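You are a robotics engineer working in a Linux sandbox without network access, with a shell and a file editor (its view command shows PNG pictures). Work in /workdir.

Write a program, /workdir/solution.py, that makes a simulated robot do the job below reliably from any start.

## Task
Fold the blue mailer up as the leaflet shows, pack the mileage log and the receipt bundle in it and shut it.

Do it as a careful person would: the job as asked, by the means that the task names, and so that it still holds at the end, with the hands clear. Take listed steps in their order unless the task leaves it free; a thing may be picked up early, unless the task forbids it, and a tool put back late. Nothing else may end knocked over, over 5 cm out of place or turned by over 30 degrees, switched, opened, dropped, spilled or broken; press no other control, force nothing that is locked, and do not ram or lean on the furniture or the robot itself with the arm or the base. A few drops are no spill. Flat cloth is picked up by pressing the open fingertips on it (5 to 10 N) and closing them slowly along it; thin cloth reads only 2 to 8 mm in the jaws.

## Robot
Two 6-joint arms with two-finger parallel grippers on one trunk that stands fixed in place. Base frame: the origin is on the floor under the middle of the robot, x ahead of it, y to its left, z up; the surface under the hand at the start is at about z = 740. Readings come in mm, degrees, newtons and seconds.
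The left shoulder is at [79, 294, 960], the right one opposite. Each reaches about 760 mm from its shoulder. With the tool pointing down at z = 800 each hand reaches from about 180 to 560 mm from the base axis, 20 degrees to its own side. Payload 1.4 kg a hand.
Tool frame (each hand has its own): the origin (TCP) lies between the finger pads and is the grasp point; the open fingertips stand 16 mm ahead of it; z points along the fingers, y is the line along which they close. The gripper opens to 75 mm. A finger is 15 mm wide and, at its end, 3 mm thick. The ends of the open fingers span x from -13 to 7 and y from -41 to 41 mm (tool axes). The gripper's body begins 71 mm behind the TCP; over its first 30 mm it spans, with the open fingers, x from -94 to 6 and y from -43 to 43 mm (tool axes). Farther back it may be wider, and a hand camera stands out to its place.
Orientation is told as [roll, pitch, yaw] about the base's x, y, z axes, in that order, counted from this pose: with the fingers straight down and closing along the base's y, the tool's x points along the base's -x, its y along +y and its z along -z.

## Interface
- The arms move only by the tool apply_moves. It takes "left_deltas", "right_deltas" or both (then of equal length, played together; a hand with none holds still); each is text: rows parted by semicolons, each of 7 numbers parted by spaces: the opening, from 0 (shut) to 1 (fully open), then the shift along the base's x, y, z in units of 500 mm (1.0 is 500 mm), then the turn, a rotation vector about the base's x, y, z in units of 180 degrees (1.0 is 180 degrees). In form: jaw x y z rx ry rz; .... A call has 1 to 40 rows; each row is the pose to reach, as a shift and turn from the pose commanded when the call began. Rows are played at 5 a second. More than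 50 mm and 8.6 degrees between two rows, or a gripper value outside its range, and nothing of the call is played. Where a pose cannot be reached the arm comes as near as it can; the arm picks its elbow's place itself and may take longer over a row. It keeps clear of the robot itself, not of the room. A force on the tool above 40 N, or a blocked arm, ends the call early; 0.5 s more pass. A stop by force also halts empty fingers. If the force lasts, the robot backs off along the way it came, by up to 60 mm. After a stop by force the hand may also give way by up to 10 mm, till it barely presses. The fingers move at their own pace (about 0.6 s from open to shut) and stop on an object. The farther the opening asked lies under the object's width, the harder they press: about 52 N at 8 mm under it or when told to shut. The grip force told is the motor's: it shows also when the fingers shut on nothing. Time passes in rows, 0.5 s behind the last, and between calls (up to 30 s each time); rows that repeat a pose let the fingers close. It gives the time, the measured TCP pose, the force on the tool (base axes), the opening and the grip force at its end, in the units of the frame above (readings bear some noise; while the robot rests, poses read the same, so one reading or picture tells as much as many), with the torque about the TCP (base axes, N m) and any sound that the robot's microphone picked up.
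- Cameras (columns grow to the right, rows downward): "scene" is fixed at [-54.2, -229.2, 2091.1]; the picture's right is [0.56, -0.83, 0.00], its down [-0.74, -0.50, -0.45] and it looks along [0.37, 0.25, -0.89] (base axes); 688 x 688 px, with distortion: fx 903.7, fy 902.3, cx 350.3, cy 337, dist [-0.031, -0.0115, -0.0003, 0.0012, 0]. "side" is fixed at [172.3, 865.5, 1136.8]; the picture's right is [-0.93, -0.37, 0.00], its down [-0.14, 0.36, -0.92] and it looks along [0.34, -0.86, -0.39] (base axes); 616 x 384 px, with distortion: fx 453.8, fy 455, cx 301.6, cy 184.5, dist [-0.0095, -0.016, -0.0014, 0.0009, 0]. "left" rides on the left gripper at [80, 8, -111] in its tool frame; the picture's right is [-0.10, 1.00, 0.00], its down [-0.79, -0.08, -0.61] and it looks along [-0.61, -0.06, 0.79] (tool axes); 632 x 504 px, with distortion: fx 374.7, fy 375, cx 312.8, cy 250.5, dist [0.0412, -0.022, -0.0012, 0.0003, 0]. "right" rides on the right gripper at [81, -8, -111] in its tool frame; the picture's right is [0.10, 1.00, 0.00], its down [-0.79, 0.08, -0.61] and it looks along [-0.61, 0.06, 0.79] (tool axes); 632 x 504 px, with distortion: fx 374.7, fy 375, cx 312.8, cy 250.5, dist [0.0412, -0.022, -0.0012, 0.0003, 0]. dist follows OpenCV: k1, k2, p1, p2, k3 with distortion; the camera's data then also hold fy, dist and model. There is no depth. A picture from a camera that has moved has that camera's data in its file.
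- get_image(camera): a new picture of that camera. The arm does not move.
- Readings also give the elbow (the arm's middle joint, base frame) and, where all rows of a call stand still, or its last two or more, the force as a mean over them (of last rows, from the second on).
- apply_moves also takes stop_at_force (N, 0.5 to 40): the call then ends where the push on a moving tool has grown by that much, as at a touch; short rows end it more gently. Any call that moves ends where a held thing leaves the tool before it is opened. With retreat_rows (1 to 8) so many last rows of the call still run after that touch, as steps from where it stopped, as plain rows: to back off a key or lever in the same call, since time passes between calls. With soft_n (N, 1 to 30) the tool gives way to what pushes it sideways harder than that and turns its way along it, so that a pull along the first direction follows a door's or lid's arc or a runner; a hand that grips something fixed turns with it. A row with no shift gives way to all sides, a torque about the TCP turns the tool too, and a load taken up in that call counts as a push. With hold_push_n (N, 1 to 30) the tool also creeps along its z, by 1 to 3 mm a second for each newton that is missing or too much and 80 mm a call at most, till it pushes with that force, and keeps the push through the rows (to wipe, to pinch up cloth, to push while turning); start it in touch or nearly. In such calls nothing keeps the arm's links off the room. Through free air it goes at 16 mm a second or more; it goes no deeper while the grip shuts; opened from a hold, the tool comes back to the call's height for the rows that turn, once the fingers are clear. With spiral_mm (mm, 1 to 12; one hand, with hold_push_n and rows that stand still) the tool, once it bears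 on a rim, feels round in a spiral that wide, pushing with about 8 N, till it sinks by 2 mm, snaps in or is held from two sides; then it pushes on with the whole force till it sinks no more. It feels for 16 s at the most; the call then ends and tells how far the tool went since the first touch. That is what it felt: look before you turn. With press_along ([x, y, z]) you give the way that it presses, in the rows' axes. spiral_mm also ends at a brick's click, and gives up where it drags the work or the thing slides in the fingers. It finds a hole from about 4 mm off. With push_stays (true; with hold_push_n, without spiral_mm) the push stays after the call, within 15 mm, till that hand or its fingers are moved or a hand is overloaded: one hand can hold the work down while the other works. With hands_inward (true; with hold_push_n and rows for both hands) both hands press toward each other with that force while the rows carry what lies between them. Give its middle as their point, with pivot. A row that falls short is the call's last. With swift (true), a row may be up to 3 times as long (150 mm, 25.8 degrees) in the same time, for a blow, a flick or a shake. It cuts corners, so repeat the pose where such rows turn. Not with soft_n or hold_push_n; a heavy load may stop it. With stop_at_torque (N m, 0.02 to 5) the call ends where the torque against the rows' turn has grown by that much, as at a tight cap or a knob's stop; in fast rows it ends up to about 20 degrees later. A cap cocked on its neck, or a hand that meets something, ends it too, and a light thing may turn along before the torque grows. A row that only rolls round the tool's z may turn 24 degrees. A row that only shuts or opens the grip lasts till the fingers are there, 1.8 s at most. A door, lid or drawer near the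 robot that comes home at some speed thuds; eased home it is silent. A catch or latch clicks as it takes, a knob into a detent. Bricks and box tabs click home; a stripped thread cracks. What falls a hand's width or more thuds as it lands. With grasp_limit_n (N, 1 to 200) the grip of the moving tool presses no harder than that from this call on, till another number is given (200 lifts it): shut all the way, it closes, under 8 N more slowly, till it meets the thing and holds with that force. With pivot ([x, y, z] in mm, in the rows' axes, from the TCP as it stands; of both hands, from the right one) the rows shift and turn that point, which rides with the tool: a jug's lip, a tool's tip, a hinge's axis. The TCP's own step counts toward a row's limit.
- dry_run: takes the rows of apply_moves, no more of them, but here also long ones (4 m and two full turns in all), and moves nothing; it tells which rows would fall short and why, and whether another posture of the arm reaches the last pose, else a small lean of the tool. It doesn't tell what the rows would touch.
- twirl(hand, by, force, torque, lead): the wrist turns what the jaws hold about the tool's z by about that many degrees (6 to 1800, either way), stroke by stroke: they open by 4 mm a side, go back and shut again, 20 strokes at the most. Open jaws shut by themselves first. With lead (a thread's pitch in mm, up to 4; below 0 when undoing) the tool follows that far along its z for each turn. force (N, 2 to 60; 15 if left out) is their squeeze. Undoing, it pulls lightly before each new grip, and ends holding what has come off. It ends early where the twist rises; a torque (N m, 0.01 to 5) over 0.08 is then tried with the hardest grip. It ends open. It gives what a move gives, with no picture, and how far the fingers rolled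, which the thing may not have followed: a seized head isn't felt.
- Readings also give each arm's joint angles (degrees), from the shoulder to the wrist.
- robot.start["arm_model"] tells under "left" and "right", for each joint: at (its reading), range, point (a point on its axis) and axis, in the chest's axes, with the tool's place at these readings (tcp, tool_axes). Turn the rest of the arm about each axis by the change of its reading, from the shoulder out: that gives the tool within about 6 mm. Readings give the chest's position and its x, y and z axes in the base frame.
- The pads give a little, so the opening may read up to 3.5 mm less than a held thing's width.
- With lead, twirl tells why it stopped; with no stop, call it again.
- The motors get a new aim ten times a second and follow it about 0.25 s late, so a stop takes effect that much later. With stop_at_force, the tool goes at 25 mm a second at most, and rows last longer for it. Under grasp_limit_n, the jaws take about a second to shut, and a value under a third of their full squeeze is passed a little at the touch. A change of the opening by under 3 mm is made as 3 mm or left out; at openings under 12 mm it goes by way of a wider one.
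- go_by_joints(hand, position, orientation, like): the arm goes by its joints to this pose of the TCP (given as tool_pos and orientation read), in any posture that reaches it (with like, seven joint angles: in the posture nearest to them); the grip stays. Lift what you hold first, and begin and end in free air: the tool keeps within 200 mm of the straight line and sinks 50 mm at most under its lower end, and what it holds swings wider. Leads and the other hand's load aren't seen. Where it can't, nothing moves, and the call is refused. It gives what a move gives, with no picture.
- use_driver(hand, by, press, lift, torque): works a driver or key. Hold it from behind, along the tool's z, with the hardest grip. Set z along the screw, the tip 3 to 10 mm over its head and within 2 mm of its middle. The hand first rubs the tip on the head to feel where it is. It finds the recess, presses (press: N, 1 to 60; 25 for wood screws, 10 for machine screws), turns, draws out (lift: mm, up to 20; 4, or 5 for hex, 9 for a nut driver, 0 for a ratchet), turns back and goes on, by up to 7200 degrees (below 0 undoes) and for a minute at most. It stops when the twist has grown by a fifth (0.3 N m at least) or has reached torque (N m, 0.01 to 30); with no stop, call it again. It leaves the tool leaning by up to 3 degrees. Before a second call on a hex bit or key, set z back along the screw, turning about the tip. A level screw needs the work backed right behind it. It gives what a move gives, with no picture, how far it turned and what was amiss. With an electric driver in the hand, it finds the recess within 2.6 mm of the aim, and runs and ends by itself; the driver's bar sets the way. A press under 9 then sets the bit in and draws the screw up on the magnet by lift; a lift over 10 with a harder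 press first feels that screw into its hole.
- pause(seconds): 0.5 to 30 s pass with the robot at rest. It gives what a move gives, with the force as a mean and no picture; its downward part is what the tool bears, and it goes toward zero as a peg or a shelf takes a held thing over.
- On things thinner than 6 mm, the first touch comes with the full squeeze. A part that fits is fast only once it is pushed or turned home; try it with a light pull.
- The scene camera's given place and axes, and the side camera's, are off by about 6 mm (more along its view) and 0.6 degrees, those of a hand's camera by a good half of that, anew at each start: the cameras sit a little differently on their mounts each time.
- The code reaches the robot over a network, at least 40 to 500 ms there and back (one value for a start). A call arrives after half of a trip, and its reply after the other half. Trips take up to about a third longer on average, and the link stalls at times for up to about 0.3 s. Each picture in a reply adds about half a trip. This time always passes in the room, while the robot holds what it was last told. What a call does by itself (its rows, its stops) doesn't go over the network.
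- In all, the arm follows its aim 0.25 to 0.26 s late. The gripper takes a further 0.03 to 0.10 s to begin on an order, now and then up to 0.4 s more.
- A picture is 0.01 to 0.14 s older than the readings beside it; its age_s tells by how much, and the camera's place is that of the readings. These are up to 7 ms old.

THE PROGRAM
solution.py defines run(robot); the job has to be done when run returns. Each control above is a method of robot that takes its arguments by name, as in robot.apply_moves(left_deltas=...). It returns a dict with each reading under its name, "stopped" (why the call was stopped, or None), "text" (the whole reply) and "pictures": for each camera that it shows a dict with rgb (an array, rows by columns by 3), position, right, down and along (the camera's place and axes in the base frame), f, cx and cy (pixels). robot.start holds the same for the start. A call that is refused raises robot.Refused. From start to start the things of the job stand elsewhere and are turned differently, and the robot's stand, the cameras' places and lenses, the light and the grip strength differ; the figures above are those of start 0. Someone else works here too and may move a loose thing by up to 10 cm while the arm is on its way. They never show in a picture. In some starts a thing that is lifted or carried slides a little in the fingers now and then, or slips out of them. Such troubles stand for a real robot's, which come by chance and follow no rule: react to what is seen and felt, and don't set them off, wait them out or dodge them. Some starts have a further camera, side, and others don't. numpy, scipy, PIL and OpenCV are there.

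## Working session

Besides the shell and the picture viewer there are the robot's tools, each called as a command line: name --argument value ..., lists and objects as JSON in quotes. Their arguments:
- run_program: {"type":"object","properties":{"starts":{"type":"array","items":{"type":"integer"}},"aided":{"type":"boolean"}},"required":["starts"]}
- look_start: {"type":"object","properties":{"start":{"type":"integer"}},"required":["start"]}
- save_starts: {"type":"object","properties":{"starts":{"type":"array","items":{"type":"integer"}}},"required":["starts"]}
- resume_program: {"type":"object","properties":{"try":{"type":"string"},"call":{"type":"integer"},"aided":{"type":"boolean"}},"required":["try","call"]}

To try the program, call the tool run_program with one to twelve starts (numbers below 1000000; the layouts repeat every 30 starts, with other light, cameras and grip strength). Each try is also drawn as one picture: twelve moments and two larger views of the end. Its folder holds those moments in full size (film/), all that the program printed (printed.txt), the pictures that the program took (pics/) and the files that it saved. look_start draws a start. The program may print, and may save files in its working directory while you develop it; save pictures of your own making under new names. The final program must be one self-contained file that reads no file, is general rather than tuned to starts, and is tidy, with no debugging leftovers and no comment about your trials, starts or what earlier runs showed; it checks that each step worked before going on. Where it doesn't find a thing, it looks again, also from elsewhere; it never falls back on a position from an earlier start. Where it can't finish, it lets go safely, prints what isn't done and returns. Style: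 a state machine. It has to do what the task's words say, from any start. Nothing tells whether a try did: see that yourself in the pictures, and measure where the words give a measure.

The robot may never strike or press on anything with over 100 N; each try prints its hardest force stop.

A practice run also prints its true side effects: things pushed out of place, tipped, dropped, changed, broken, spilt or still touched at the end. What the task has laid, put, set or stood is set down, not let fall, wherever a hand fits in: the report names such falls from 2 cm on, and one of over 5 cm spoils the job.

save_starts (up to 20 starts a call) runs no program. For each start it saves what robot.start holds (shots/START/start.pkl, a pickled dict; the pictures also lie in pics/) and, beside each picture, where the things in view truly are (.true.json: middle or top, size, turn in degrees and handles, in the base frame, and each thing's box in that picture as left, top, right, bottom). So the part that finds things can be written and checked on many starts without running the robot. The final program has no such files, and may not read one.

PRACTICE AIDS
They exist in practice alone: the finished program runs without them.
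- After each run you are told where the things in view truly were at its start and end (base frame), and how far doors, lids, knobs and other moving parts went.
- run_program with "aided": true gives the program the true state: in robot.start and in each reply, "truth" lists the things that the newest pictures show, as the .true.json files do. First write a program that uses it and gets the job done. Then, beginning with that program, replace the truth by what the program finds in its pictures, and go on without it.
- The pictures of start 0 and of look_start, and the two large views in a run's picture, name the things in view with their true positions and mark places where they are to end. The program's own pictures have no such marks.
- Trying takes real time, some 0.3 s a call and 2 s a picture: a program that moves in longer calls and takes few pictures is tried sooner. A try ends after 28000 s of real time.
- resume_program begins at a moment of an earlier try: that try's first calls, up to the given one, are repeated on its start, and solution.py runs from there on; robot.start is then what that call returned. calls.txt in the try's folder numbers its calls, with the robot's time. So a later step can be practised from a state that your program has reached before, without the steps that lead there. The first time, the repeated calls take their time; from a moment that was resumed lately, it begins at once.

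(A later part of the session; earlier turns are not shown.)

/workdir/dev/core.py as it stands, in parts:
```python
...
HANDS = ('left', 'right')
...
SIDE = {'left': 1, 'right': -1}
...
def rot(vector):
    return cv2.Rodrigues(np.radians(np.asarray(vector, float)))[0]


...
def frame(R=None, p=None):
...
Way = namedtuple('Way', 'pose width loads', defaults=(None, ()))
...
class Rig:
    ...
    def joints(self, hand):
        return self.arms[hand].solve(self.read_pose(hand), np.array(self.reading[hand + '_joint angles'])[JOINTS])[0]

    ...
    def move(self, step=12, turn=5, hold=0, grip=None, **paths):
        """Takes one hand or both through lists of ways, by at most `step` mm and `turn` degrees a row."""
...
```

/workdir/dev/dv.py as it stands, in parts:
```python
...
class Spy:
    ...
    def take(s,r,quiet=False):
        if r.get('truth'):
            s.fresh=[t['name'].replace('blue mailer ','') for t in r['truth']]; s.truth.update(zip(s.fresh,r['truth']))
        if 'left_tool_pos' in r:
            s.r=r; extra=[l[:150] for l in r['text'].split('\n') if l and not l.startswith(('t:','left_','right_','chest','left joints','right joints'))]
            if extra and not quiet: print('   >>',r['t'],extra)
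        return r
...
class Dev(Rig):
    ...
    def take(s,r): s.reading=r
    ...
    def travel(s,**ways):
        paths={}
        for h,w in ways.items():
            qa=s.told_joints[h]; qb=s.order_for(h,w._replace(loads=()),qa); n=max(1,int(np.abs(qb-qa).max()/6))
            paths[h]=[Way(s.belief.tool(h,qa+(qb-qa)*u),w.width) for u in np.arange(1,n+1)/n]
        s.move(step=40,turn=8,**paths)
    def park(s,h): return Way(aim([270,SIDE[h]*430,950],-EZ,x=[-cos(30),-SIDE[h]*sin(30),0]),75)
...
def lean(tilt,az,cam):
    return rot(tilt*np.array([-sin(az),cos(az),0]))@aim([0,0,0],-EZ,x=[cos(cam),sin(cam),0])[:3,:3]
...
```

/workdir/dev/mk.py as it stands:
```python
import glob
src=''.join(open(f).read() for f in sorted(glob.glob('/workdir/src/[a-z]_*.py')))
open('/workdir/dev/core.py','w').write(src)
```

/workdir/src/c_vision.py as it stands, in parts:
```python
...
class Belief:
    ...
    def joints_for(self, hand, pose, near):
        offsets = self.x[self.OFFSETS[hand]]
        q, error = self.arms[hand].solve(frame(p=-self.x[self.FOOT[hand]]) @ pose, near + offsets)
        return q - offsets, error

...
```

```bash
cd /workdir; cat src/d_rig.py; cat dev/dv.py
```

```text
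# ---------------------------------------------------------------- the robot

FULL_WIDTH = 75.0
# pose: where the tool truly is to be; width: the opening in mm; loads: pairs of a force that it exerts and where.
Way = namedtuple('Way', 'pose width loads', defaults=(None, ()))


def aim(place, z, x=None, y=None, at=TIP):
    """Tool pose with its point `at` on a place, pointing along z, its x or y as near as can be to the one given."""
    z = unit(z)
    y = unit(np.cross(z, x if y is None else np.cross(y, z)))
    R = np.array([np.cross(y, z), y, z]).T
    return frame(R, np.asarray(place, float) - R @ at)


def pad(finger, width):
    """The end of one finger's pad in the tool's frame."""
    return TIP + [0, finger * width / 2, 0]


class Rig:
    """Moves the hands to true poses and keeps the belief up to date."""

    def __init__(self, robot):
        self.robot, self.reading = robot, robot.start
        chest = np.array(robot.start['chest position'], float).round()
        self.arms = {hand: Arm(robot.start['arm_model'][hand], chest) for hand in HANDS}
        self.belief = Belief(self.arms)
        self.told = {hand: self.read_pose(hand) for hand in HANDS}
        self.told_joints = {hand: self.joints(hand) for hand in HANDS}
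        self.told_width = {hand: min(FULL_WIDTH, self.width(hand)) for hand in HANDS}
        self.goal = {hand: Way(self.tool(hand), self.told_width[hand]) for hand in HANDS}

    def read_pose(self, hand):
        return frame(from_rpy(self.reading[hand + '_orientation']), self.reading[hand + '_tool_pos'])

    def joints(self, hand):
        return self.arms[hand].solve(self.read_pose(hand), np.array(self.reading[hand + '_joint angles'])[JOINTS])[0]

    def width(self, hand):
        return self.reading[hand + '_width']

    def tool(self, hand):
        return self.belief.tool(hand, self.joints(hand))

    def order_for(self, hand, way, near):
        """The joint angles to command so that the soft arm comes to lie as the way asks."""
        q, error = self.belief.joints_for(hand, way.pose, near)
        if error > 2:
            raise Trouble(f'the {hand} hand cannot reach {way.pose[:3, 3].round()}')
        return q + sum(self.arms[hand].give(q, force, at) for force, at in way.loads)

    def move(self, step=12, turn=5, hold=0, grip=None, **paths):
        """Takes one hand or both through lists of ways, by at most `step` mm and `turn` degrees a row."""
        rows = {hand: [] for hand in paths}
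        last = {hand: (self.told[hand], self.told_width[hand], self.told_joints[hand]) for hand in paths}
        for i in range(max(map(len, paths.values()))):
            ahead = {}
            for hand, ways in paths.items():
                way = ways[min(i, len(ways) - 1)]
                q = self.order_for(hand, way, last[hand][2])
                ahead[hand] = (self.arms[hand].forward(q), last[hand][1] if way.width is None else way.width, q)
            gaps = np.array([apart(last[hand][0], ahead[hand][0]) for hand in paths]) / [step, turn]
            count = max(1, math.ceil(gaps.max() - 1e-6))
            for hand in paths:
                (A, a, qa), (B, b, qb) = last[hand], ahead[hand]
                rows[hand] += [(between(A, B, s), a + s * (b - a), qa + s * (qb - qa))
                               for s in np.arange(1, count + 1) / count]
            last = ahead
        for hand in paths:
            rows[hand] += rows[hand][-1:] * hold
            self.goal[hand] = paths[hand][-1]._replace(width=last[hand][1])
        for first in range(0, len(rows[hand]), 40):
            self.play({hand: rows[hand][first:first + 40] for hand in paths}, grip)

    def play(self, rows, grip):
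        call = {} if grip is None else {'grasp_limit_n': grip}
        for hand, part in rows.items():
            told = self.told[hand]
            call[hand + '_deltas'] = ';'.join(
                ' '.join(f'{v:.6f}' for v in (min(1, max(0, width / FULL_WIDTH)), *(pose[:3, 3] - told[:3, 3]) / 500,
                                              *rotvec(pose[:3, :3] @ told[:3, :3].T) / 180))
                for pose, width, _ in part)
        self.reading = self.robot.apply_moves(**call)
        for hand, part in rows.items():
            self.told[hand], self.told_width[hand], self.told_joints[hand] = part[-1]
        if self.reading['stopped'] or 'out of reach' in self.reading['text']:
            for hand in rows:
                self.told[hand], self.told_joints[hand] = self.read_pose(hand), self.joints(hand)
                self.goal[hand] = Way(self.tool(hand), self.told_width[hand])
            raise Trouble(f'a move was cut short: {self.reading["stopped"] or "out of reach"}')

    def picture(self, camera):
        picture = Picture(camera, self.robot.get_image(camera=camera)['pictures'][camera])
        if camera in HANDS:
            picture.mount = inv(self.read_pose(camera)) @ picture.pose
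            picture.joints, picture.width = self.joints(camera), self.width(camera)
        back = inv(self.belief.camera(picture))
        for hand in HANDS:
            hulls = hand_hulls(self.width(hand))[:3 if hand == camera else None]
            picture.hide([put(back @ self.tool(hand), hull) for hull in hulls], 15 if camera in HANDS else 7)
        return picture

from core import *
import pickle,os,time
np.set_printoptions(precision=1,suppress=True,linewidth=200)
FAKE=False
def short(n): return ''.join(w[0] for w in n.split())
class Spy:
    """logs truth and odd texts"""
    def __init__(s,robot): s.calls=0; s.robot=robot; s.Refused=robot.Refused; s.start=robot.start; s.truth={}; s.fresh=[]; s.take(robot.start,True)
    def take(s,r,quiet=False):
        if r.get('truth'):
            s.fresh=[t['name'].replace('blue mailer ','') for t in r['truth']]; s.truth.update(zip(s.fresh,r['truth']))
        if 'left_tool_pos' in r:
            s.r=r; extra=[l[:150] for l in r['text'].split('\n') if l and not l.startswith(('t:','left_','right_','chest','left joints','right joints'))]
            if extra and not quiet: print('   >>',r['t'],extra)
        return r
    def __getattr__(s,n):
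        f=getattr(s.robot,n)
        def call(**k):
            s.calls+=1; return s.take(f(**k))
        return call
    def angles(s):
        m=s.truth['blue mailer']
        return f"box {m['centre'][:2]} {m['yaw']+90:.0f} tilt {m['tilt']} "+' '.join(f"{short(n)}={s.truth[n]['now']:.0f}" for n in CREASES if n in s.fresh and abs(s.truth[n]['now'])>.6)
def overlay(b,pic):
    im=np.ascontiguousarray(pic.rgb[...,::-1]); im=(255*(im/255.)**.8).astype(np.uint8)
    e,_=b.edges(pic,b.camera(pic),b.mailer(),b.angles())
    for u in e.pixels: cv2.circle(im,tuple(np.round(u*8).astype(int)),8,(0,255,255),-1,cv2.LINE_AA,3)
    return im
class Dev(Rig):
    def __init__(s,robot):
        s.n=0; s.spy=Spy(robot); super().__init__(s.spy)
    def picture(s,camera,tag=''):
        import copy
        pic=super().picture(camera); s.n+=1
        rec=dict(cam=camera,tag=tag,rgb=pic.rgb,position=pic.pose[:3,3],right=pic.pose[:3,0],down=pic.pose[:3,1],along=pic.pose[:3,2],f=pic.focal[0],fy=pic.focal[1],cx=pic.centre[0],cy=pic.centre[1],dist=pic.dist,
                 read={k:v for k,v in s.reading.items() if k not in('pictures','truth','text')},truth=dict(s.spy.truth),fresh=s.spy.fresh,x=s.belief.x.copy(),cov=s.belief.cov.copy(),hidden=np.packbits(pic.hidden))
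        pickle.dump(rec,open(f'snap_{s.n:03d}_{camera}.pkl','wb')); return pic
    def snap(s,tag,*cams):
        for c in cams or('side',):
            r=s.spy.get_image(camera=c); s.n+=1
            pickle.dump(dict(r['pictures'][c],cam=c,tag=tag,read={k:v for k,v in s.reading.items() if k not in('pictures','truth','text')},truth=dict(s.spy.truth),fresh=s.spy.fresh,x=s.belief.x.copy(),cov=s.belief.cov.copy()),open(f'snap_{s.n:03d}_{c}.pkl','wb'))
        print(f"[{tag}] t={s.reading['t']:.0f}",s.spy.angles())
    def say(s,tag,h=None,at=TIP):
        o=''
        if h:
            B=s.belief.mailer(); o=f"tip {put(inv(B)@s.tool(h),at)} F {B[:3,:3].T@np.array(s.reading.get(h+'_mean force',s.reading[h+'_ft_force']))} w {s.width(h)} g {s.reading[h+'_gripper_force']}"
        print(f' {tag}',s.spy.angles(),o)
    def take(s,r): s.reading=r
    def trust(s):
        for n in CREASES:
            if n in s.spy.truth: s.belief.expect(n,s.spy.truth[n]['now'],1)
    def save(s,tag):
        d={k:v for k,v in s.__dict__.items() if k not in('robot','spy')}; d['reading']={k:v for k,v in s.reading.items() if k!='pictures'}
        pickle.dump((d,s.spy.calls,s.spy.truth),open(f'state_{tag}.pkl','wb')); print('CP',tag,'call',s.spy.calls)
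    @classmethod
    def load(cls,robot,run,tag):
        import glob
        s=cls.__new__(cls); s.robot=s.spy=Spy(robot)
        d,s.spy.calls,s.spy.truth=pickle.load(open(glob.glob(f'/workdir/runs/{run}*/state_{tag}.pkl')[0],'rb')); s.__dict__.update(d); return s
    def look(s,tag='',cam='side'):
        s.spy.get_image(camera=cam)
    def w(s,place,R,width=None,at=TIP,loads=()):
        B=s.belief.mailer(); return Way(B@frame(R,np.array(place,float)-R@at),width,[(B[:3,:3]@np.array(f,float),a) for f,a in loads])
    def travel(s,**ways):
        paths={}
        for h,w in ways.items():
            qa=s.told_joints[h]; qb=s.order_for(h,w._replace(loads=()),qa); n=max(1,int(np.abs(qb-qa).max()/6))
            paths[h]=[Way(s.belief.tool(h,qa+(qb-qa)*u),w.width) for u in np.arange(1,n+1)/n]
        s.move(step=40,turn=8,**paths)
    def park(s,h): return Way(aim([270,SIDE[h]*430,950],-EZ,x=[-cos(30),-SIDE[h]*sin(30),0]),75)
    def calibrate(s):
        b=s.belief; s.travel(left=s.park('left'),right=s.park('right')); s.move(left=[s.goal['left']],hold=2)
        pic=s.picture('scene'); b.x[b.PLACE],sc=find_blank(pic,pic.pose,(100,600),(-300,500),np.arange(-60,61,3)); b.see_mailer(pic,8)
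        for h in HANDS:
            sg=SIDE[h]
            for p,z,x in(((10,sg*20,170),(0,-sg*.15,-1),(-.3,sg,0)),((30,sg*70,110),(.1,-sg*.1,-1),(-1,sg*.3,0)),((-10,sg*30,90),(0,-sg*.5,-1),(0,sg,0))):
                B=b.mailer()
                for k in (0,.2,.4,.6):
                    w=Way(B@aim(p,np.array(z)+[.4*k,-sg*k,0],x=x),75)
                    if b.joints_for(h,w.pose,s.told_joints[h])[1]<.2: break
                s.travel(**{h:w}); s.move(**{h:[w]},hold=1); pic=s.picture(h); b.see_fingertips(pic); d,m=b.see_mailer(pic,45)
            print(h,d.sum(),m.sum(),b.x[b.PLACE],b.x[b.OFFSETS[h]],b.x[b.MOUNT[h]][:3],'lag',s.told[h][:3,3]-s.read_pose(h)[:3,3])
            s.move(**{h:[Way(frame(p=[0,0,80])@w.pose)]},step=40); s.travel(**{h:s.park(h)})

def lean(tilt,az,cam):
    return rot(tilt*np.array([-sin(az),cos(az),0]))@aim([0,0,0],-EZ,x=[cos(cam),sin(cam),0])[:3,:3]
def moment(a,peak,k):
    peak=max(a,peak); return k*(a-max(0,.6*(peak-15)))
def lifted(w,dz): return Way(frame(p=[0,0,dz])@w.pose,w.width)
def pry(g,h,hinge,out,length,cam,top=40,press=24,Ft=2.5,back=11,mode='limit',lim=13,gap=9,out_load=8,check=False,lim2=20,da=5):
    """one-handed: inner finger pins the card just inside the crease, outer pad takes the edge."""
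    b=g.belief; hinge=np.array([*hinge,0.]); out=np.array([*out,0.]); cam=np.array([*cam,0.])
    def way(a,inside,gap=0,press=0,under=0):
        B=b.mailer(); edge=hinge+(length+gap)*(out*cos(a)+EZ*sin(a))+.3*EZ; inner=hinge-inside*out+CARD*EZ; d=unit(edge-inner); w=norm(edge-inner)
        z=-unit(EZ-d*d[2]); f=-np.sign(np.cross(z,cam)@d)
        up=(EZ*cos(a)-out*sin(a))*(min(Ft,Ft*a/14) if a>0 else -out_load if press else 0)
        return Way(B@aim(inner,z,x=cam,at=pad(f,w)),min(75,w-under),[(B[:3,:3]@[0,0,-press],pad(f,w)),(B[:3,:3]@up,pad(-f,w))])
    gap=min(gap,75-length-back); w0=way(0,back,gap)
    g.travel(**{h:lifted(w0,80)}); g.move(**{h:[lifted(w0,15)]},hold=1)
    d,m=b.see_mailer(g.picture(h))
    g.move(**{h:[way(0,back,gap),way(0,back,gap,press)]},step=8,hold=1)
    def sq(lim): g.move(**{h:[way(0,back,0,press)._replace(width=0)]},grip=lim,hold=5); g.say('squeezed %d'%lim,h); return g.width(h)
    def tips(tag):
        if FAKE or not check: return
        x,c=b.x.copy(),b.cov.copy(); b.loosen(b.OFFSETS[h],[.5]*6); b.loosen(b.PLACE,[3,3,1]); d,m=b.see_mailer(g.picture(h),20); M=inv(b.mailer())@g.tool(h)
        print('  ',tag,'true tips',put(M,pad(1,g.width(h))),put(M,pad(-1,g.width(h))),d.sum(),m.sum()); b.x,b.cov=x,c
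    tips('landed')
    end=3
    if mode=='probe':
        w=sq(12)
        for i in range(2): g.take(g.spy.pause(seconds=1.5)); g.say('wait',h)
        sq(16)
        for u in(4,7,10):
            g.move(**{h:[way(0,back-u+2,0,press)._replace(width=w-u)]},grip=200,hold=1); g.say(u,h); g.take(g.spy.pause(seconds=1.5)); g.say('wait',h)
        g.move(**{h:[way(0,back,gap,5),lifted(w0,30)]}); return
    if mode=='limit':
        w=sq(lim); end=w+1-length; tips('squeezed')
        g.move(**{h:[way(a,end,0,press)._replace(width=0) for a in np.arange(da,top+1,da)]},turn=8.4,grip=lim2); g.say('top',h)
    if mode=='steps':
        w=sq(10); inside=w+1-length; A=np.arange(0,top+1,5)
        g.move(**{h:[way(a,inside-2-3.2*int(a/12),0,press,3) for a in A]},turn=8,grip=200); g.say('top',h)
    g.snap('up',h)
    g.move(**{h:[way(top*.8,end,8,press),way(top*.5,end,16,8),lifted(way(top*.5,end,16),60)]},turn=4,step=15,grip=200); g.snap('end',h); g.trust(); b.loosen(b.PLACE,[2,2,.7])
def hold(g,h,p,R,F=25,width=0,up=90):
    w=g.w([*p,3],R,width)
    g.travel(**{h:lifted(w,up)}); g.move(**{h:[lifted(w,10)]},step=20); g.move(**{h:[w,w._replace(loads=[(-F*EZ,TIP)])]},step=8,hold=1)
def unhold(g,h,up=90):
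    w=g.goal[h]; g.move(**{h:[lifted(w,0),lifted(w,up)]},step=15); g.travel(**{h:g.park(h)})
def settle(g,h,w,up=12,n=2):
    """comes down on a way, again with the miss taken out; returns the correction"""
    fix=np.zeros(3)
    for i in range(n):
        v=Way(frame(p=fix)@w.pose,w.width); g.move(**{h:[lifted(v,up),v]},step=7,hold=1)
        miss=put(w.pose,TIP)-put(g.tool(h),TIP); print('   miss',miss)
        if norm(miss[:2])<1: break
        fix=fix+miss*[1,1,0]
    return fix
def edge_lift(g,h,hinge,out,length,cam,top=45,N=12,k=5.5,gap=6,tilt=13,down=4,precise=False,side=0):
    b=g.belief; hinge=np.array([*hinge,0.]); out=np.array([*out,0.]); az=np.degrees(np.arctan2(out[1],out[0])); R=lean(tilt,az,cam)
    def way(a,gap=0,N=0,T=0,dz=0):
        d=out*cos(a)+EZ*sin(a); n=EZ*cos(a)-out*sin(a)
        return g.w(hinge+(length+gap+1.7)*d+(.4+dz)*EZ,R,0,loads=[(-N*d+T*n,TIP)])
    w=way(0,gap); g.travel(**{h:lifted(w,70)}); g.move(**{h:[lifted(w,20)]},hold=1)
    b.loosen(b.PLACE,[1.5,1.5,.5]); b.see_mailer(g.picture(h))
    fix=settle(g,h,way(0,gap,dz=5)) if precise else np.zeros(3)
    sh=lambda w:w._replace(pose=frame(p=fix)@w.pose)
    g.move(**{h:[sh(way(0,gap)),sh(way(0,gap,0,-down)),sh(way(0,0,N,-down))]},step=7,hold=1); g.say('bite',h)
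    g.move(**{h:[sh(way(a,0,N,moment(a,0,k)/length)) for a in np.arange(0,top+1,5)]},step=12); g.look(); g.say('top',h)
    g.move(**{h:[way(top*.6,0,N*.3),way(top*.5,14),lifted(way(top*.5,14),50)]}); g.snap('end',h); g.trust()
```

```bash
cd /workdir; cat src/c_vision.py; cat dev/clear.py dev/fake.py dev/sheet.py dev/exp.py
```

```text
# ---------------------------------------------------------------- pictures

class Picture:
    def __init__(self, name, data):
        self.name, self.rgb = name, np.asarray(data['rgb'])
        self.pose = frame(squared_up(np.array([data['right'], data['down'], data['along']], float).T), data['position'])
        self.focal = np.array([data['f'], data.get('fy', data['f'])], float)
        self.centre = np.array([data['cx'], data['cy']], float)
        self.dist = np.array(data.get('dist', [0] * 5), float)
        r, g, b = np.moveaxis(self.rgb.astype(np.float32), 2, 0)
        light = 2 * b + g + r
        self.blue = cv2.GaussianBlur((2 * b - g - r - 0.04 * light) / (cv2.GaussianBlur(light, (0, 0), 3) + 40),
                                     (0, 0), 0.7)
        self.hidden = np.zeros(self.blue.shape, np.uint8)
        self.joints = self.mount = self.width = None

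    def project(self, points):
        """Pixels of points given in the camera's own axes."""
        z = np.maximum(points[..., 2], 1e-3)
        x, y = points[..., 0] / z, points[..., 1] / z
        k1, k2, p1, p2, k3 = self.dist
        r2 = np.minimum(x * x + y * y, 2.0)
        g = 1 + r2 * (k1 + r2 * (k2 + r2 * k3))
        return self.centre + self.focal * np.stack([x * g + 2 * p1 * x * y + p2 * (r2 + 2 * x * x),
                                                    y * g + 2 * p2 * x * y + p1 * (r2 + 2 * y * y)], -1)

    def shows(self, pixels, margin=4):
        h, w = self.blue.shape
        inside = np.all((pixels > margin) & (pixels < [w - 1 - margin, h - 1 - margin]), -1)
        index = np.clip(pixels, 0, [w - 1, h - 1]).astype(int)
        return inside & (self.hidden[index[..., 1], index[..., 0]] == 0)

    def hide(self, hulls, grow=15):
        """Marks what lies behind convex bodies, given in the camera's axes."""
        mask = np.zeros_like(self.hidden)
        for hull in hulls:
            if hull[:, 2].min() > 5:
                cv2.fillConvexPoly(mask, cv2.convexHull(np.clip(self.project(hull), -3e3, 3e3).astype(np.int32)), 1)
        self.hidden |= cv2.dilate(mask, np.ones((grow, grow), np.uint8))


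def sample(image, pixels):
    pixels = pixels.astype(np.float32)
    return cv2.remap(image, pixels[..., 0], pixels[..., 1], cv2.INTER_LINEAR, borderMode=cv2.BORDER_REPLICATE)


def edge_response(image, pixels, normals, radius):
    """How much the image falls off across each edge at offsets from -radius to radius, and its value beyond."""
    offsets = np.arange(-radius - 2, radius + 3.0)
    line = pixels[:, None] + normals[:, None] * offsets[:, None]
    along = (normals[:, ::-1] * [-2, 2])[:, None]
    profile = (sample(image, line - along) + sample(image, line) + sample(image, line + along)) / 3
    beyond = (profile[:, 3:-1] + profile[:, 4:]) / 2
    return (profile[:, :-4] + profile[:, 1:-3]) / 2 - beyond, np.minimum(profile[:, 3:-1], profile[:, 4:])


def find_edges(image, pixels, normals, radii):
    """Offset of the best step from blue to not blue along each normal, and whether there is one."""
    radius = int(radii.max()) + 1
    step, beyond = edge_response(image, pixels, normals, radius)
    far = np.arange(-radius, radius + 1) / radii[:, None]
    score = np.where((np.abs(far) <= 1) & (beyond < 0.16), np.minimum(step, 0.3) * (1 - 0.5 * far ** 2), 0)
    score[:, 1:-1] *= (step[:, 1:-1] >= step[:, :-2]) & (step[:, 1:-1] >= step[:, 2:])
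    best, rows = score[:, 1:-1].argmax(1) + 1, np.arange(len(pixels))
    a, b, c = step[rows, best - 1], step[rows, best], step[rows, best + 1]
    return best - radius + np.clip(0.5 * (a - c) / np.minimum(a - 2 * b + c, -1e-6), -1, 1), score[rows, best] > 0.05


def hand_hulls(width):
    """The fingers, their carriage, the motor and the camera as convex bodies in the tool's frame."""
    finger = [(6, 0, 16), (6, 2, 16), (-5, 0, 16), (-5, 2, 16), (6, 0, -58), (6, 24, -58), (-70, 0, -45), (-70, 18, -45),
              (-94, 0, -60), (-94, 24, -60)]

    def block(xs, ys, zs):
        return np.array([(x, y, z) for x in xs for y in ys for z in zs], float)

    half = max(43, width / 2 + 24)
    return [(np.array(finger, float) + [0, width / 2, 0]) * [1, s, 1] for s in (1, -1)] + [
        block((6, -94), (-half, half), (-58, -82)), block((-12, -76), (-32, 32), (-82, -200)),
        block((-12, 96), (-18, 18), (-98, -130))]


def find_fingertips(picture, camera):
    """Pairs of a fingertip (tool's frame) and its pixel, found by the finger's outline."""
    light = cv2.GaussianBlur(np.log(picture.rgb[..., 1:].astype(np.float32).sum(2) + 40), (0, 0), 0.8)
    found, back = [], inv(camera)
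    shifts = np.stack(np.meshgrid(np.arange(-18, 18.1, 0.5), np.arange(-18, 18.1, 0.5)), -1).reshape(-1, 2)
    for s in (1, -1):
        corners = np.array([(5.5, 6.8, -7), (5.5, 1.7, 16), (5.5, 0, 16), (-4.5, 0, 16), (-19, 0, 1)])
        corners = (corners + [0, picture.width / 2, 0]) * [1, s, 1]
        outline = picture.project(put(back, corners))
        score = 0
        for a, b, n in zip(outline, outline[1:], (8, 3, 4, 4)):
            normal = unit((b - a)[::-1] * [-s, s])
            at = shifts[:, None] + a + (b - a) * ((np.arange(n) + 0.5) / n)[:, None]
            score = score + np.clip(sample(light, at + 1.2 * normal) - sample(light, at - 1.2 * normal), -0.1, 0.6).sum(1)
        if score.max() > 3.5:
            found.append((corners[2], outline[2] + shifts[score.argmax()]))
    return found


def find_blank(picture, camera, xs, ys, yaws):
    """Best place (x, y, yaw) of the flat blank's outline on the blue in a picture, and how well it fits."""
    step, pad = 4.0, 64
    grid = np.stack(np.meshgrid(np.arange(xs[0] - pad * step, xs[1] + pad * step + 1, step),
                                np.arange(ys[0] - pad * step, ys[1] + pad * step + 1, step), indexing='ij'), -1)
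    seen = put(inv(camera), np.dstack([grid, np.full(grid.shape[:2], TABLE + CARD)]))
    pixels = picture.project(seen)
    r, g, b = np.moveaxis(sample(cv2.GaussianBlur(picture.rgb, (0, 0), 1), pixels).astype(np.float32), 2, 0)
    known = picture.shows(pixels) & (seen[..., 2] > 20)
    blue = known & (sample(picture.blue, pixels) > 0.14) & (b > 50)
    green = known & ~blue & (g > r + 0.08 * g) & (g > 0.93 * b) & (g > 30)
    local = np.stack(np.meshgrid(*[np.arange(-pad, pad + 1) * step] * 2, indexing='ij'), -1)
    best = (-np.inf, None)
    for yaw in yaws:
        inside = (panel_at(local @ rot(EZ * yaw)[:2, :2]) != 255).astype(np.uint8)
        rim = cv2.dilate(inside, np.ones((9, 9), np.uint8)) - inside
        score = cv2.matchTemplate(blue.astype(np.float32) - green, inside.astype(np.float32) - rim, cv2.TM_CCORR)
        i, j = np.unravel_index(score.argmax(), score.shape)
        if score[i, j] / inside.sum() > best[0]:
            best = (score[i, j] / inside.sum(), np.array([xs[0] + i * step, ys[0] + j * step, yaw]))
    return best[1], best[0]


# ---------------------------------------------------------------- what the robot believes

Edges = namedtuple('Edges', 'panel world pixels normals gradient')


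class Belief:
    """A Kalman filter over the arms' and cameras' errors, the mailer's place and its fold angles."""

    OFFSETS = {'left': slice(0, 6), 'right': slice(15, 21)}
    FOOT = {'left': slice(6, 9), 'right': slice(21, 24)}
    MOUNT = {'left': slice(9, 15), 'right': slice(24, 30), 'scene': slice(30, 36)}
    PLACE, FOLDS = slice(36, 39), slice(39, 39 + len(CREASES))

    def __init__(self, arms):
        self.arms = arms
        per_arm = [2.2] * 6 + [3] * 3 + [3, 3, 8] + [0.3] * 3
        spread = np.array(per_arm * 2 + [6, 6, 18, 0.5, 0.5, 0.5] + [300, 300, 40] + [0.1] * len(CREASES))
        self.x, self.cov = np.zeros(len(spread)), np.diag(spread ** 2.0)
        self.last_joints = {}

    def mailer(self):
        x, y, yaw = self.x[self.PLACE]
        return frame(rot(EZ * yaw), [x, y, TABLE])

    def angles(self):
        return dict(zip(CREASES, self.x[self.FOLDS]))

    def angle(self, name):
        return self.x[self.FOLDS][CREASES.index(name)]

    def spread(self, name):
        return math.sqrt(np.diag(self.cov)[self.FOLDS][CREASES.index(name)])

    def expect(self, name, angle, spread):
        i = self.FOLDS.start + CREASES.index(name)
        self.x[i], self.cov[i], self.cov[:, i] = angle, 0, 0
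        self.cov[i, i] = spread ** 2

    def loosen(self, part, spread):
        self.cov[part, part] += np.diag(np.square(spread))

    def tool(self, hand, joints):
        return frame(p=self.x[self.FOOT[hand]]) @ self.arms[hand].forward(joints + self.x[self.OFFSETS[hand]])

    def joints_for(self, hand, pose, near):
        offsets = self.x[self.OFFSETS[hand]]
        q, error = self.arms[hand].solve(frame(p=-self.x[self.FOOT[hand]]) @ pose, near + offsets)
        return q - offsets, error

    def mount_error(self, name):
        error = self.x[self.MOUNT[name]]
        return frame(rot(error[3:]), error[:3])

    def camera(self, picture):
        if picture.name in HANDS:
            return self.tool(picture.name, picture.joints) @ picture.mount @ self.mount_error(picture.name)
        return picture.pose @ self.mount_error(picture.name)

    def update(self, J, residual, noise):
        gain = self.cov @ J.T @ inv(J @ self.cov @ J.T + np.eye(len(J)) * noise ** 2)
        self.x = self.x + gain @ residual
        self.cov = self.cov - gain @ J @ self.cov

    def see_fingertips(self, picture):
        part = self.MOUNT[picture.name]
        for tip, pixel in find_fingertips(picture, picture.mount @ self.mount_error(picture.name)):
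            def shown(error):
                return picture.project(put(inv(picture.mount @ frame(rot(error[3:]), error[:3])), tip))
            J, error = np.zeros((2, len(self.x))), self.x[part]
            J[:, part] = np.array([(shown(error + 0.01 * e) - shown(error)) / 0.01 for e in np.eye(6)]).T
            miss = pixel - shown(error)
            if miss @ inv(J @ self.cov @ J.T + np.eye(2)) @ miss < 16:
                self.update(J, miss, 1.0)

    def edges(self, picture, camera, mailer, angles):
        """The cut edges that should show as the end of a blue face."""
        poses = {name: mailer @ pose for name, pose in unfolded(angles).items()}
        stack, eye = np.array([poses[name] for name in NAMES])[EDGE_PANEL], camera[:3, 3]
        middle = np.einsum('nij,nj->ni', stack[:, :3, :3], EDGE_PLACE) + stack[:, :3, 3]
        out = np.einsum('nij,nj->ni', stack[:, :3, :3], EDGE_OUT)
        sight = unit(eye - middle)
        facing = np.sum(stack[:, :3, 2] * sight, 1)
        face = stack[:, :3, 2] * np.sign(facing)[:, None]
        world, back = middle + face * CARD / 2, inv(camera)
        local = put(back, world)
        pixels = picture.project(local)
        motion = np.stack([picture.project(local + 0.1 * back[:3, k]) - pixels for k in range(3)], -1) / 0.1
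        along = np.einsum('nij,nj->ni', motion, np.cross(face, out))
        normals = unit(along[:, ::-1] * [-1, 1] + 1e-9)
        gradient = np.einsum('ni,nij->nj', normals, motion)
        sign = np.sign(np.sum(gradient * out, 1))[:, None]
        normals, gradient = normals * sign, gradient * sign
        cut_shows = -CARD * np.sum(gradient * face, 1) > 2
        clear = first_hit(poses, eye, middle - 1.5 * out)[1] == EDGE_PANEL
        share, _ = first_hit(poses, eye, world + 4 * unit(gradient))
        ok = clear & (np.isinf(share) | cut_shows & (share > 1.02)) & (np.abs(facing) > 0.15)
        ok &= (local[:, 2] > 30) & picture.shows(pixels)
        return Edges(EDGE_PANEL[ok], world[ok], pixels[ok], normals[ok], gradient[ok]), poses

    def edge_jacobian(self, picture, camera, edges, poses):
        """How far each edge moves along its normal, in pixels, with each part of the state."""
        J = np.zeros((len(edges.panel), len(self.x)))

        def turning(points, axes):
            return np.radians(np.einsum('nk,njk->nj', edges.gradient, np.cross(axes, edges.world[:, None] - points)))

        J[:, self.MOUNT[picture.name]] = -np.c_[edges.gradient @ camera[:3, :3], turning(camera[:3, 3], camera[:3, :3].T)]
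        if picture.name in HANDS:
            _, points, axes = self.arms[picture.name].chain(picture.joints + self.x[self.OFFSETS[picture.name]])
            J[:, self.OFFSETS[picture.name]] = -turning(points, axes)
            J[:, self.FOOT[picture.name]] = -edges.gradient
        J[:, self.PLACE] = np.c_[edges.gradient[:, :2], turning(poses['base'][:3, 3], EZ[None])]
        hinges = np.array([put(poses[name], PANELS[name].hinge) for name in CREASES])
        axes = np.array([poses[name][:3, :3] @ np.cross(PANELS[name].out, EZ) for name in CREASES])
        J[:, self.FOLDS] = turning(hinges, axes) * CARRIED[edges.panel]
        return J

    def see_mailer(self, picture, reach=30, prior=None):
        """Fits the mailer's edges to a picture. Returns per panel how many edge points were due and were met."""
        if picture.name in HANDS:
            moved = np.abs(picture.joints - self.last_joints.get(picture.name, picture.joints))
            self.loosen(self.OFFSETS[picture.name], 0.04 + 0.15 * np.tanh(moved / 15))
            self.last_joints[picture.name] = picture.joints
        prior, weight, cov = (self.x if prior is None else prior), inv(self.cov), self.cov
        for limit in reach * np.array([1, 0.8, 0.6, 0.45, 0.3, 0.2, 0.15, 0.1, 0.1]):
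            camera = self.camera(picture)
            edges, poses = self.edges(picture, camera, self.mailer(), self.angles())
            if len(edges.panel) < 10:
                self.x = prior
                return np.zeros(len(NAMES)), np.zeros(len(NAMES))
            J = self.edge_jacobian(picture, camera, edges, poses)
            radii = np.clip(2.5 * np.sqrt(np.sum(J @ self.cov * J, 1)), 4, max(limit, 4))
            offsets, found = find_edges(picture.blue, edges.pixels, edges.normals, radii)
            found &= picture.shows(edges.pixels + offsets[:, None] * edges.normals)
            step, scale = np.zeros(len(prior)), np.maximum(1, radii / 5)
            for _ in range(4):
                w = found / (1 + ((offsets - J @ step) / scale) ** 2) / (1.5 * scale) ** 2
                cov = inv(weight + J.T @ (J * w[:, None]))
                step = cov @ (J.T @ (w * offsets) + weight @ (prior - self.x))
            self.x = self.x + step
        self.cov = (cov + cov.T) / 2
        met = found & (np.abs(offsets - J @ step) < 2)
        return np.bincount(edges.panel, minlength=len(NAMES)), np.bincount(edges.panel[met], minlength=len(NAMES))

from core import *
from scipy.spatial import ConvexHull
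import pickle,functools
np.set_printoptions(precision=1,suppress=True,linewidth=200)
def short(n): return ''.join(w[0] for w in n.split())
def card_samples(step=5):
    g=np.stack(np.meshgrid(np.arange(-102,242,step),np.arange(-200,201,step)),-1).reshape(-1,2).astype(float)
    k=panel_at(g); P=np.c_[g[k!=255],np.full((k!=255).sum(),1.5)]
    return np.r_[k[k!=255],EDGE_PANEL],np.vstack([P,EDGE_PLACE])
CK,CP=card_samples()
def card(angles):
    po=unfolded(angles); S=np.array([po[n] for n in NAMES])[CK]
    return np.einsum('nij,nj->ni',S[:,:3,:3],CP)+S[:,:3,3]
@functools.cache
def planes(w): return [np.unique(ConvexHull(h).equations.round(4),axis=0) for h in hand_hulls(w)]
def gaps(pose,w,angles):
    P=put(inv(pose),card(angles)); D=np.array([(P@e[:,:3].T+e[:,3]).max(1) for e in planes(round(w))])-1.5
    out={n:(D[:,CK==k].min(),'ffbmc'[D[:,CK==k].min(1).argmin()]) for k,n in enumerate(NAMES)}
    out['Table']=(min(put(pose,h)[:,2].min() for h in hand_hulls(w)[2:]),'b')
    return out
def show(tag,pose,w,angles,lim=12):
    g=gaps(pose,w,angles); return f"{tag}: "+' '.join(f"{short(n)}={d:.0f}{c}" for n,(d,c) in g.items() if d<lim)
S=pickle.load(open('/workdir/shots/27/start.pkl','rb')); chest=np.array(S['chest position']).round()
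ARMS={h:Arm(S['arm_model'][h],chest) for h in HANDS}
def ik(h,pose,q=None):
    a=ARMS[h]
    if q is None: q=a.solve(aim([300,SIDE[h]*200,900],-EZ,x=-EX),a.at)[0]
    q,e=a.solve(pose,q); return q,e
def box(x,y,yaw): return frame(rot(EZ*yaw),[x,y,TABLE])
def draw(items,angles,size=330):
    """items: list of (pose,w)"""
    tiles=[]
    for R in (np.array([[0,-1,0],[-1,0,0]]),np.array([[1,0,0],[0,0,-1]]),np.array([[0,-1,0],[0,0,-1]])):
        im=np.full((size,size,3),255,np.uint8); k=size/460; o=np.array([size/2,size*.6 if R[1,0] else size*.85])
        f=lambda P:(P@R.T*k+o).astype(np.int32)
        po=unfolded(angles)
        for n in NAMES: cv2.polylines(im,[f(put(po[n],np.c_[PANELS[n].outline,0*PANELS[n].outline[:,0]+1.5]))],True,(200,80,0),1,cv2.LINE_AA)
        for (pose,w),c in zip(items,((0,0,200),(0,130,0),(0,0,0))):
            for h in hand_hulls(w): cv2.polylines(im,[cv2.convexHull(f(put(pose,h)))],True,c,1,cv2.LINE_AA)
        tiles.append(im)
    return np.hstack(tiles)
def lean(tilt,az,cam):
    """tool leaning by tilt toward azimuth az (0 = +X, 90 = +Y), camera toward azimuth cam"""
    return rot(tilt*np.array([-sin(az),cos(az),0]))@aim([0,0,0],-EZ,x=[cos(cam),sin(cam),0])[:3,:3]
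def at(p,R,a=TIP): return frame(R,np.array(p,float)-R@a)
"""kinematic dry run of exp.run: python3 fake.py"""
import dv,os,sys,core,numpy as np
from core import *
import clear
class Fake:
    class Refused(Exception): pass
    start={}
def play(s,rows,grip):
    for h,part in rows.items():
        prev=s.told[h]
        for pose,w,q in part:
            d=apart(prev,pose); prev=pose
            if d[0]>49 or d[1]>8.5: print('BIG ROW',d)
        s.told[h],s.told_width[h],s.told_joints[h]=part[-1]
    s.reading['t']+=len(part)*.2+.8
def rep(s,tag,*a,**k):
    B=inv(s.belief.mailer()); o=f'{tag}'
    for h in HANDS:
        w=s.goal[h]
        if norm((B@w.pose)[:2,3])<230 and w.pose[2,3]<930: o+=f"  {h[0].upper()} {put(B@w.pose,TIP)} q{s.told_joints[h].round()}"+clear.show('',B@w.pose,w.width,s.belief.angles(),5)
    print(o)
D=dv.Dev; D.play=play; D.snap=D.say=rep; D.look=D.save=D.trust=lambda *a,**k:None; D.picture=lambda *a,**k:None
D.tool=lambda s,h:s.goal[h].pose; D.joints=lambda s,h:s.told_joints[h]; D.width=lambda s,h:s.told_width[h] or s.lastw.get(h,0) if hasattr(s,'lastw') else max(s.told_width[h],55)
Belief.see_mailer=lambda *a,**k:(np.ones(len(NAMES)),np.ones(len(NAMES))); Belief.see_fingertips=lambda *a:None
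dv.FAKE=True
import exp; exp.FAKE=True; exp.run(Fake())
import sys,glob,pickle,cv2,numpy as np,os
def sheet(run,cams=None,sel=None,cols=3,w=632,out='/workdir/pics/v.png',crop=True):
    sys.path.insert(0,'/workdir/dev'); from lib import camT,proj,ap,inv
    ims=[]
    for f in sorted(glob.glob(run+'/snap_*.pkl')):
        n=int(os.path.basename(f).split('_')[1]); 
        if sel and not(sel[0]<=n<=sel[1]): continue
        p=pickle.load(open(f,'rb'))
        if cams and p['cam'] not in cams: continue
        im=np.ascontiguousarray(p['rgb'][...,::-1]); h=int(w*.8)
        if p['cam'] in('left','right'): im=cv2.resize(im[::-1,::-1],(w,h),interpolation=cv2.INTER_AREA)
        else:
            c=np.array(p['truth']['blue mailer']['centre'])+[0,0,40] if 'blue mailer' in p['truth'] else np.array([320,130,780.])
            Pc=ap(inv(camT(p)),c); u=proj(p,Pc); half=230*p['f']/Pc[2]; k=w/2/half
            im=cv2.warpAffine(im,np.array([[k,0,w/2-k*u[0]],[0,k,h/2-k*u[1]]]),(w,h),flags=cv2.INTER_CUBIC)
        im=np.ascontiguousarray(im)
        im=(255*(im/255.)**.8).astype(np.uint8)
        cv2.putText(im,f"{n} {p['cam']} {p['tag']}",(4,18),0,.55,(0,0,0),3);cv2.putText(im,f"{n} {p['cam']} {p['tag']}",(4,18),0,.55,(0,255,255),1)
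        ims.append(im)
    while len(ims)%cols: ims.append(ims[0]*0)
    cv2.imwrite(out,np.vstack([np.hstack(ims[i:i+cols]) for i in range(0,len(ims),cols)]))
if __name__=='__main__':
    import argparse; a=argparse.ArgumentParser(); a.add_argument('-r',default=None); a.add_argument('-c',default=''); a.add_argument('-s',type=int,nargs=2); a.add_argument('-n',type=int,default=3); a.add_argument('-w',type=int,default=500)
    a=a.parse_args(); run=sorted(glob.glob('/workdir/runs/'+(a.r or '')+'*'))[-1]; print(run)
    sheet(run,a.c.split(',') if a.c else None,a.s,a.n,a.w)
from dv import *
def run(robot):
    g=Dev.load(robot,'020','cal'); b=g.belief
    hold(g,'right',(0,-25),lean(30,270,270),25,width=44); g.say('hold','right')
    edge_lift(g,'left',(0,142),(0,1),56,180,k=1.6,top=60)
    edge_lift(g,'left',(-WALL_X,45),(-1,0),55,90)
    unhold(g,'right'); hold(g,'right',(-22,50),lean(35,270,270),25,width=44); g.say('hold','right')
    edge_lift(g,'left',(WALL_X,92),(1,0),52.6,90,gap=2,precise=True)
    g.save('a')
```

View /workdir/start0/pics/000_scene.png

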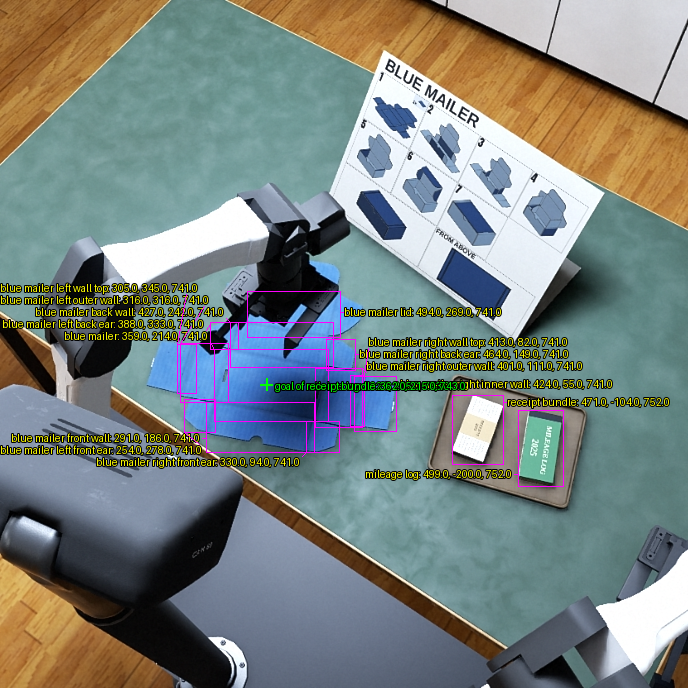

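View /workdir/start0/pics/000_left.png

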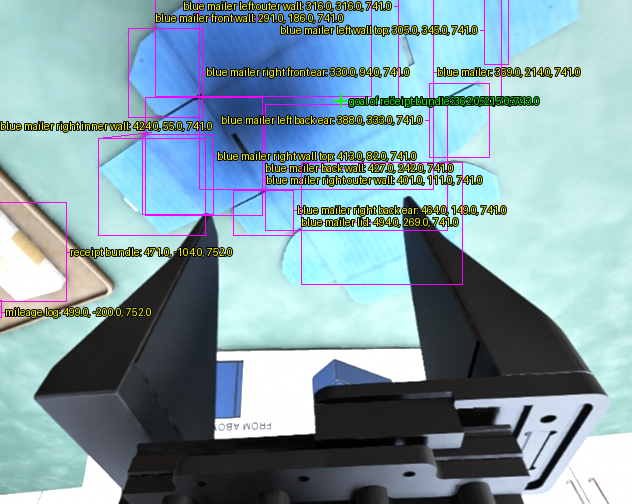

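```bash
cd /workdir/dev; cat > exp.py <<'E'
from dv import *
def run(robot):
    g=Dev(robot); rng=np.random.default_rng(1); rec=[]
    g.travel(left=g.park('left'),right=g.park('right'))
    for k in range(7):
        base={}
        for h in HANDS:
            for _ in range(100):
                p=[rng.uniform(280,430),SIDE[h]*rng.uniform(190,300),rng.uniform(830,880)]
                M=frame(lean(rng.uniform(0,40),SIDE[h]*rng.uniform(60,130),SIDE[h]*rng.uniform(90,200)),p)
                if g.belief.joints_for(h,M,g.told_joints[h])[1]<.1: break
            base[h]=M
        try:
            g.travel(**{h:Way(base[h]) for h in HANDS})
            for i in range(9):
                s=[30,15,15,8,8,4,4,2,15][i]
                ways={h:[Way(frame(rot(rng.normal(size=3)*s/10)@base[h][:3,:3],base[h][:3,3]+rng.uniform(-1,1,3)*s))] for h in HANDS}
                before={h:g.joints(h) for h in HANDS}
                g.move(hold=[0,1,2][i%3],**ways)
                r={h:(before[h],g.told_joints[h].copy(),g.joints(h)) for h in HANDS}
                g.take(robot.pause(seconds=.6))
                rec.append((k,i,{h:r[h]+(g.joints(h),) for h in HANDS}))
        except Trouble as e: print(k,e)
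    pickle.dump(rec,open('lag.pkl','wb'))
E
python3 mk.py
```

```text
(no output)
```

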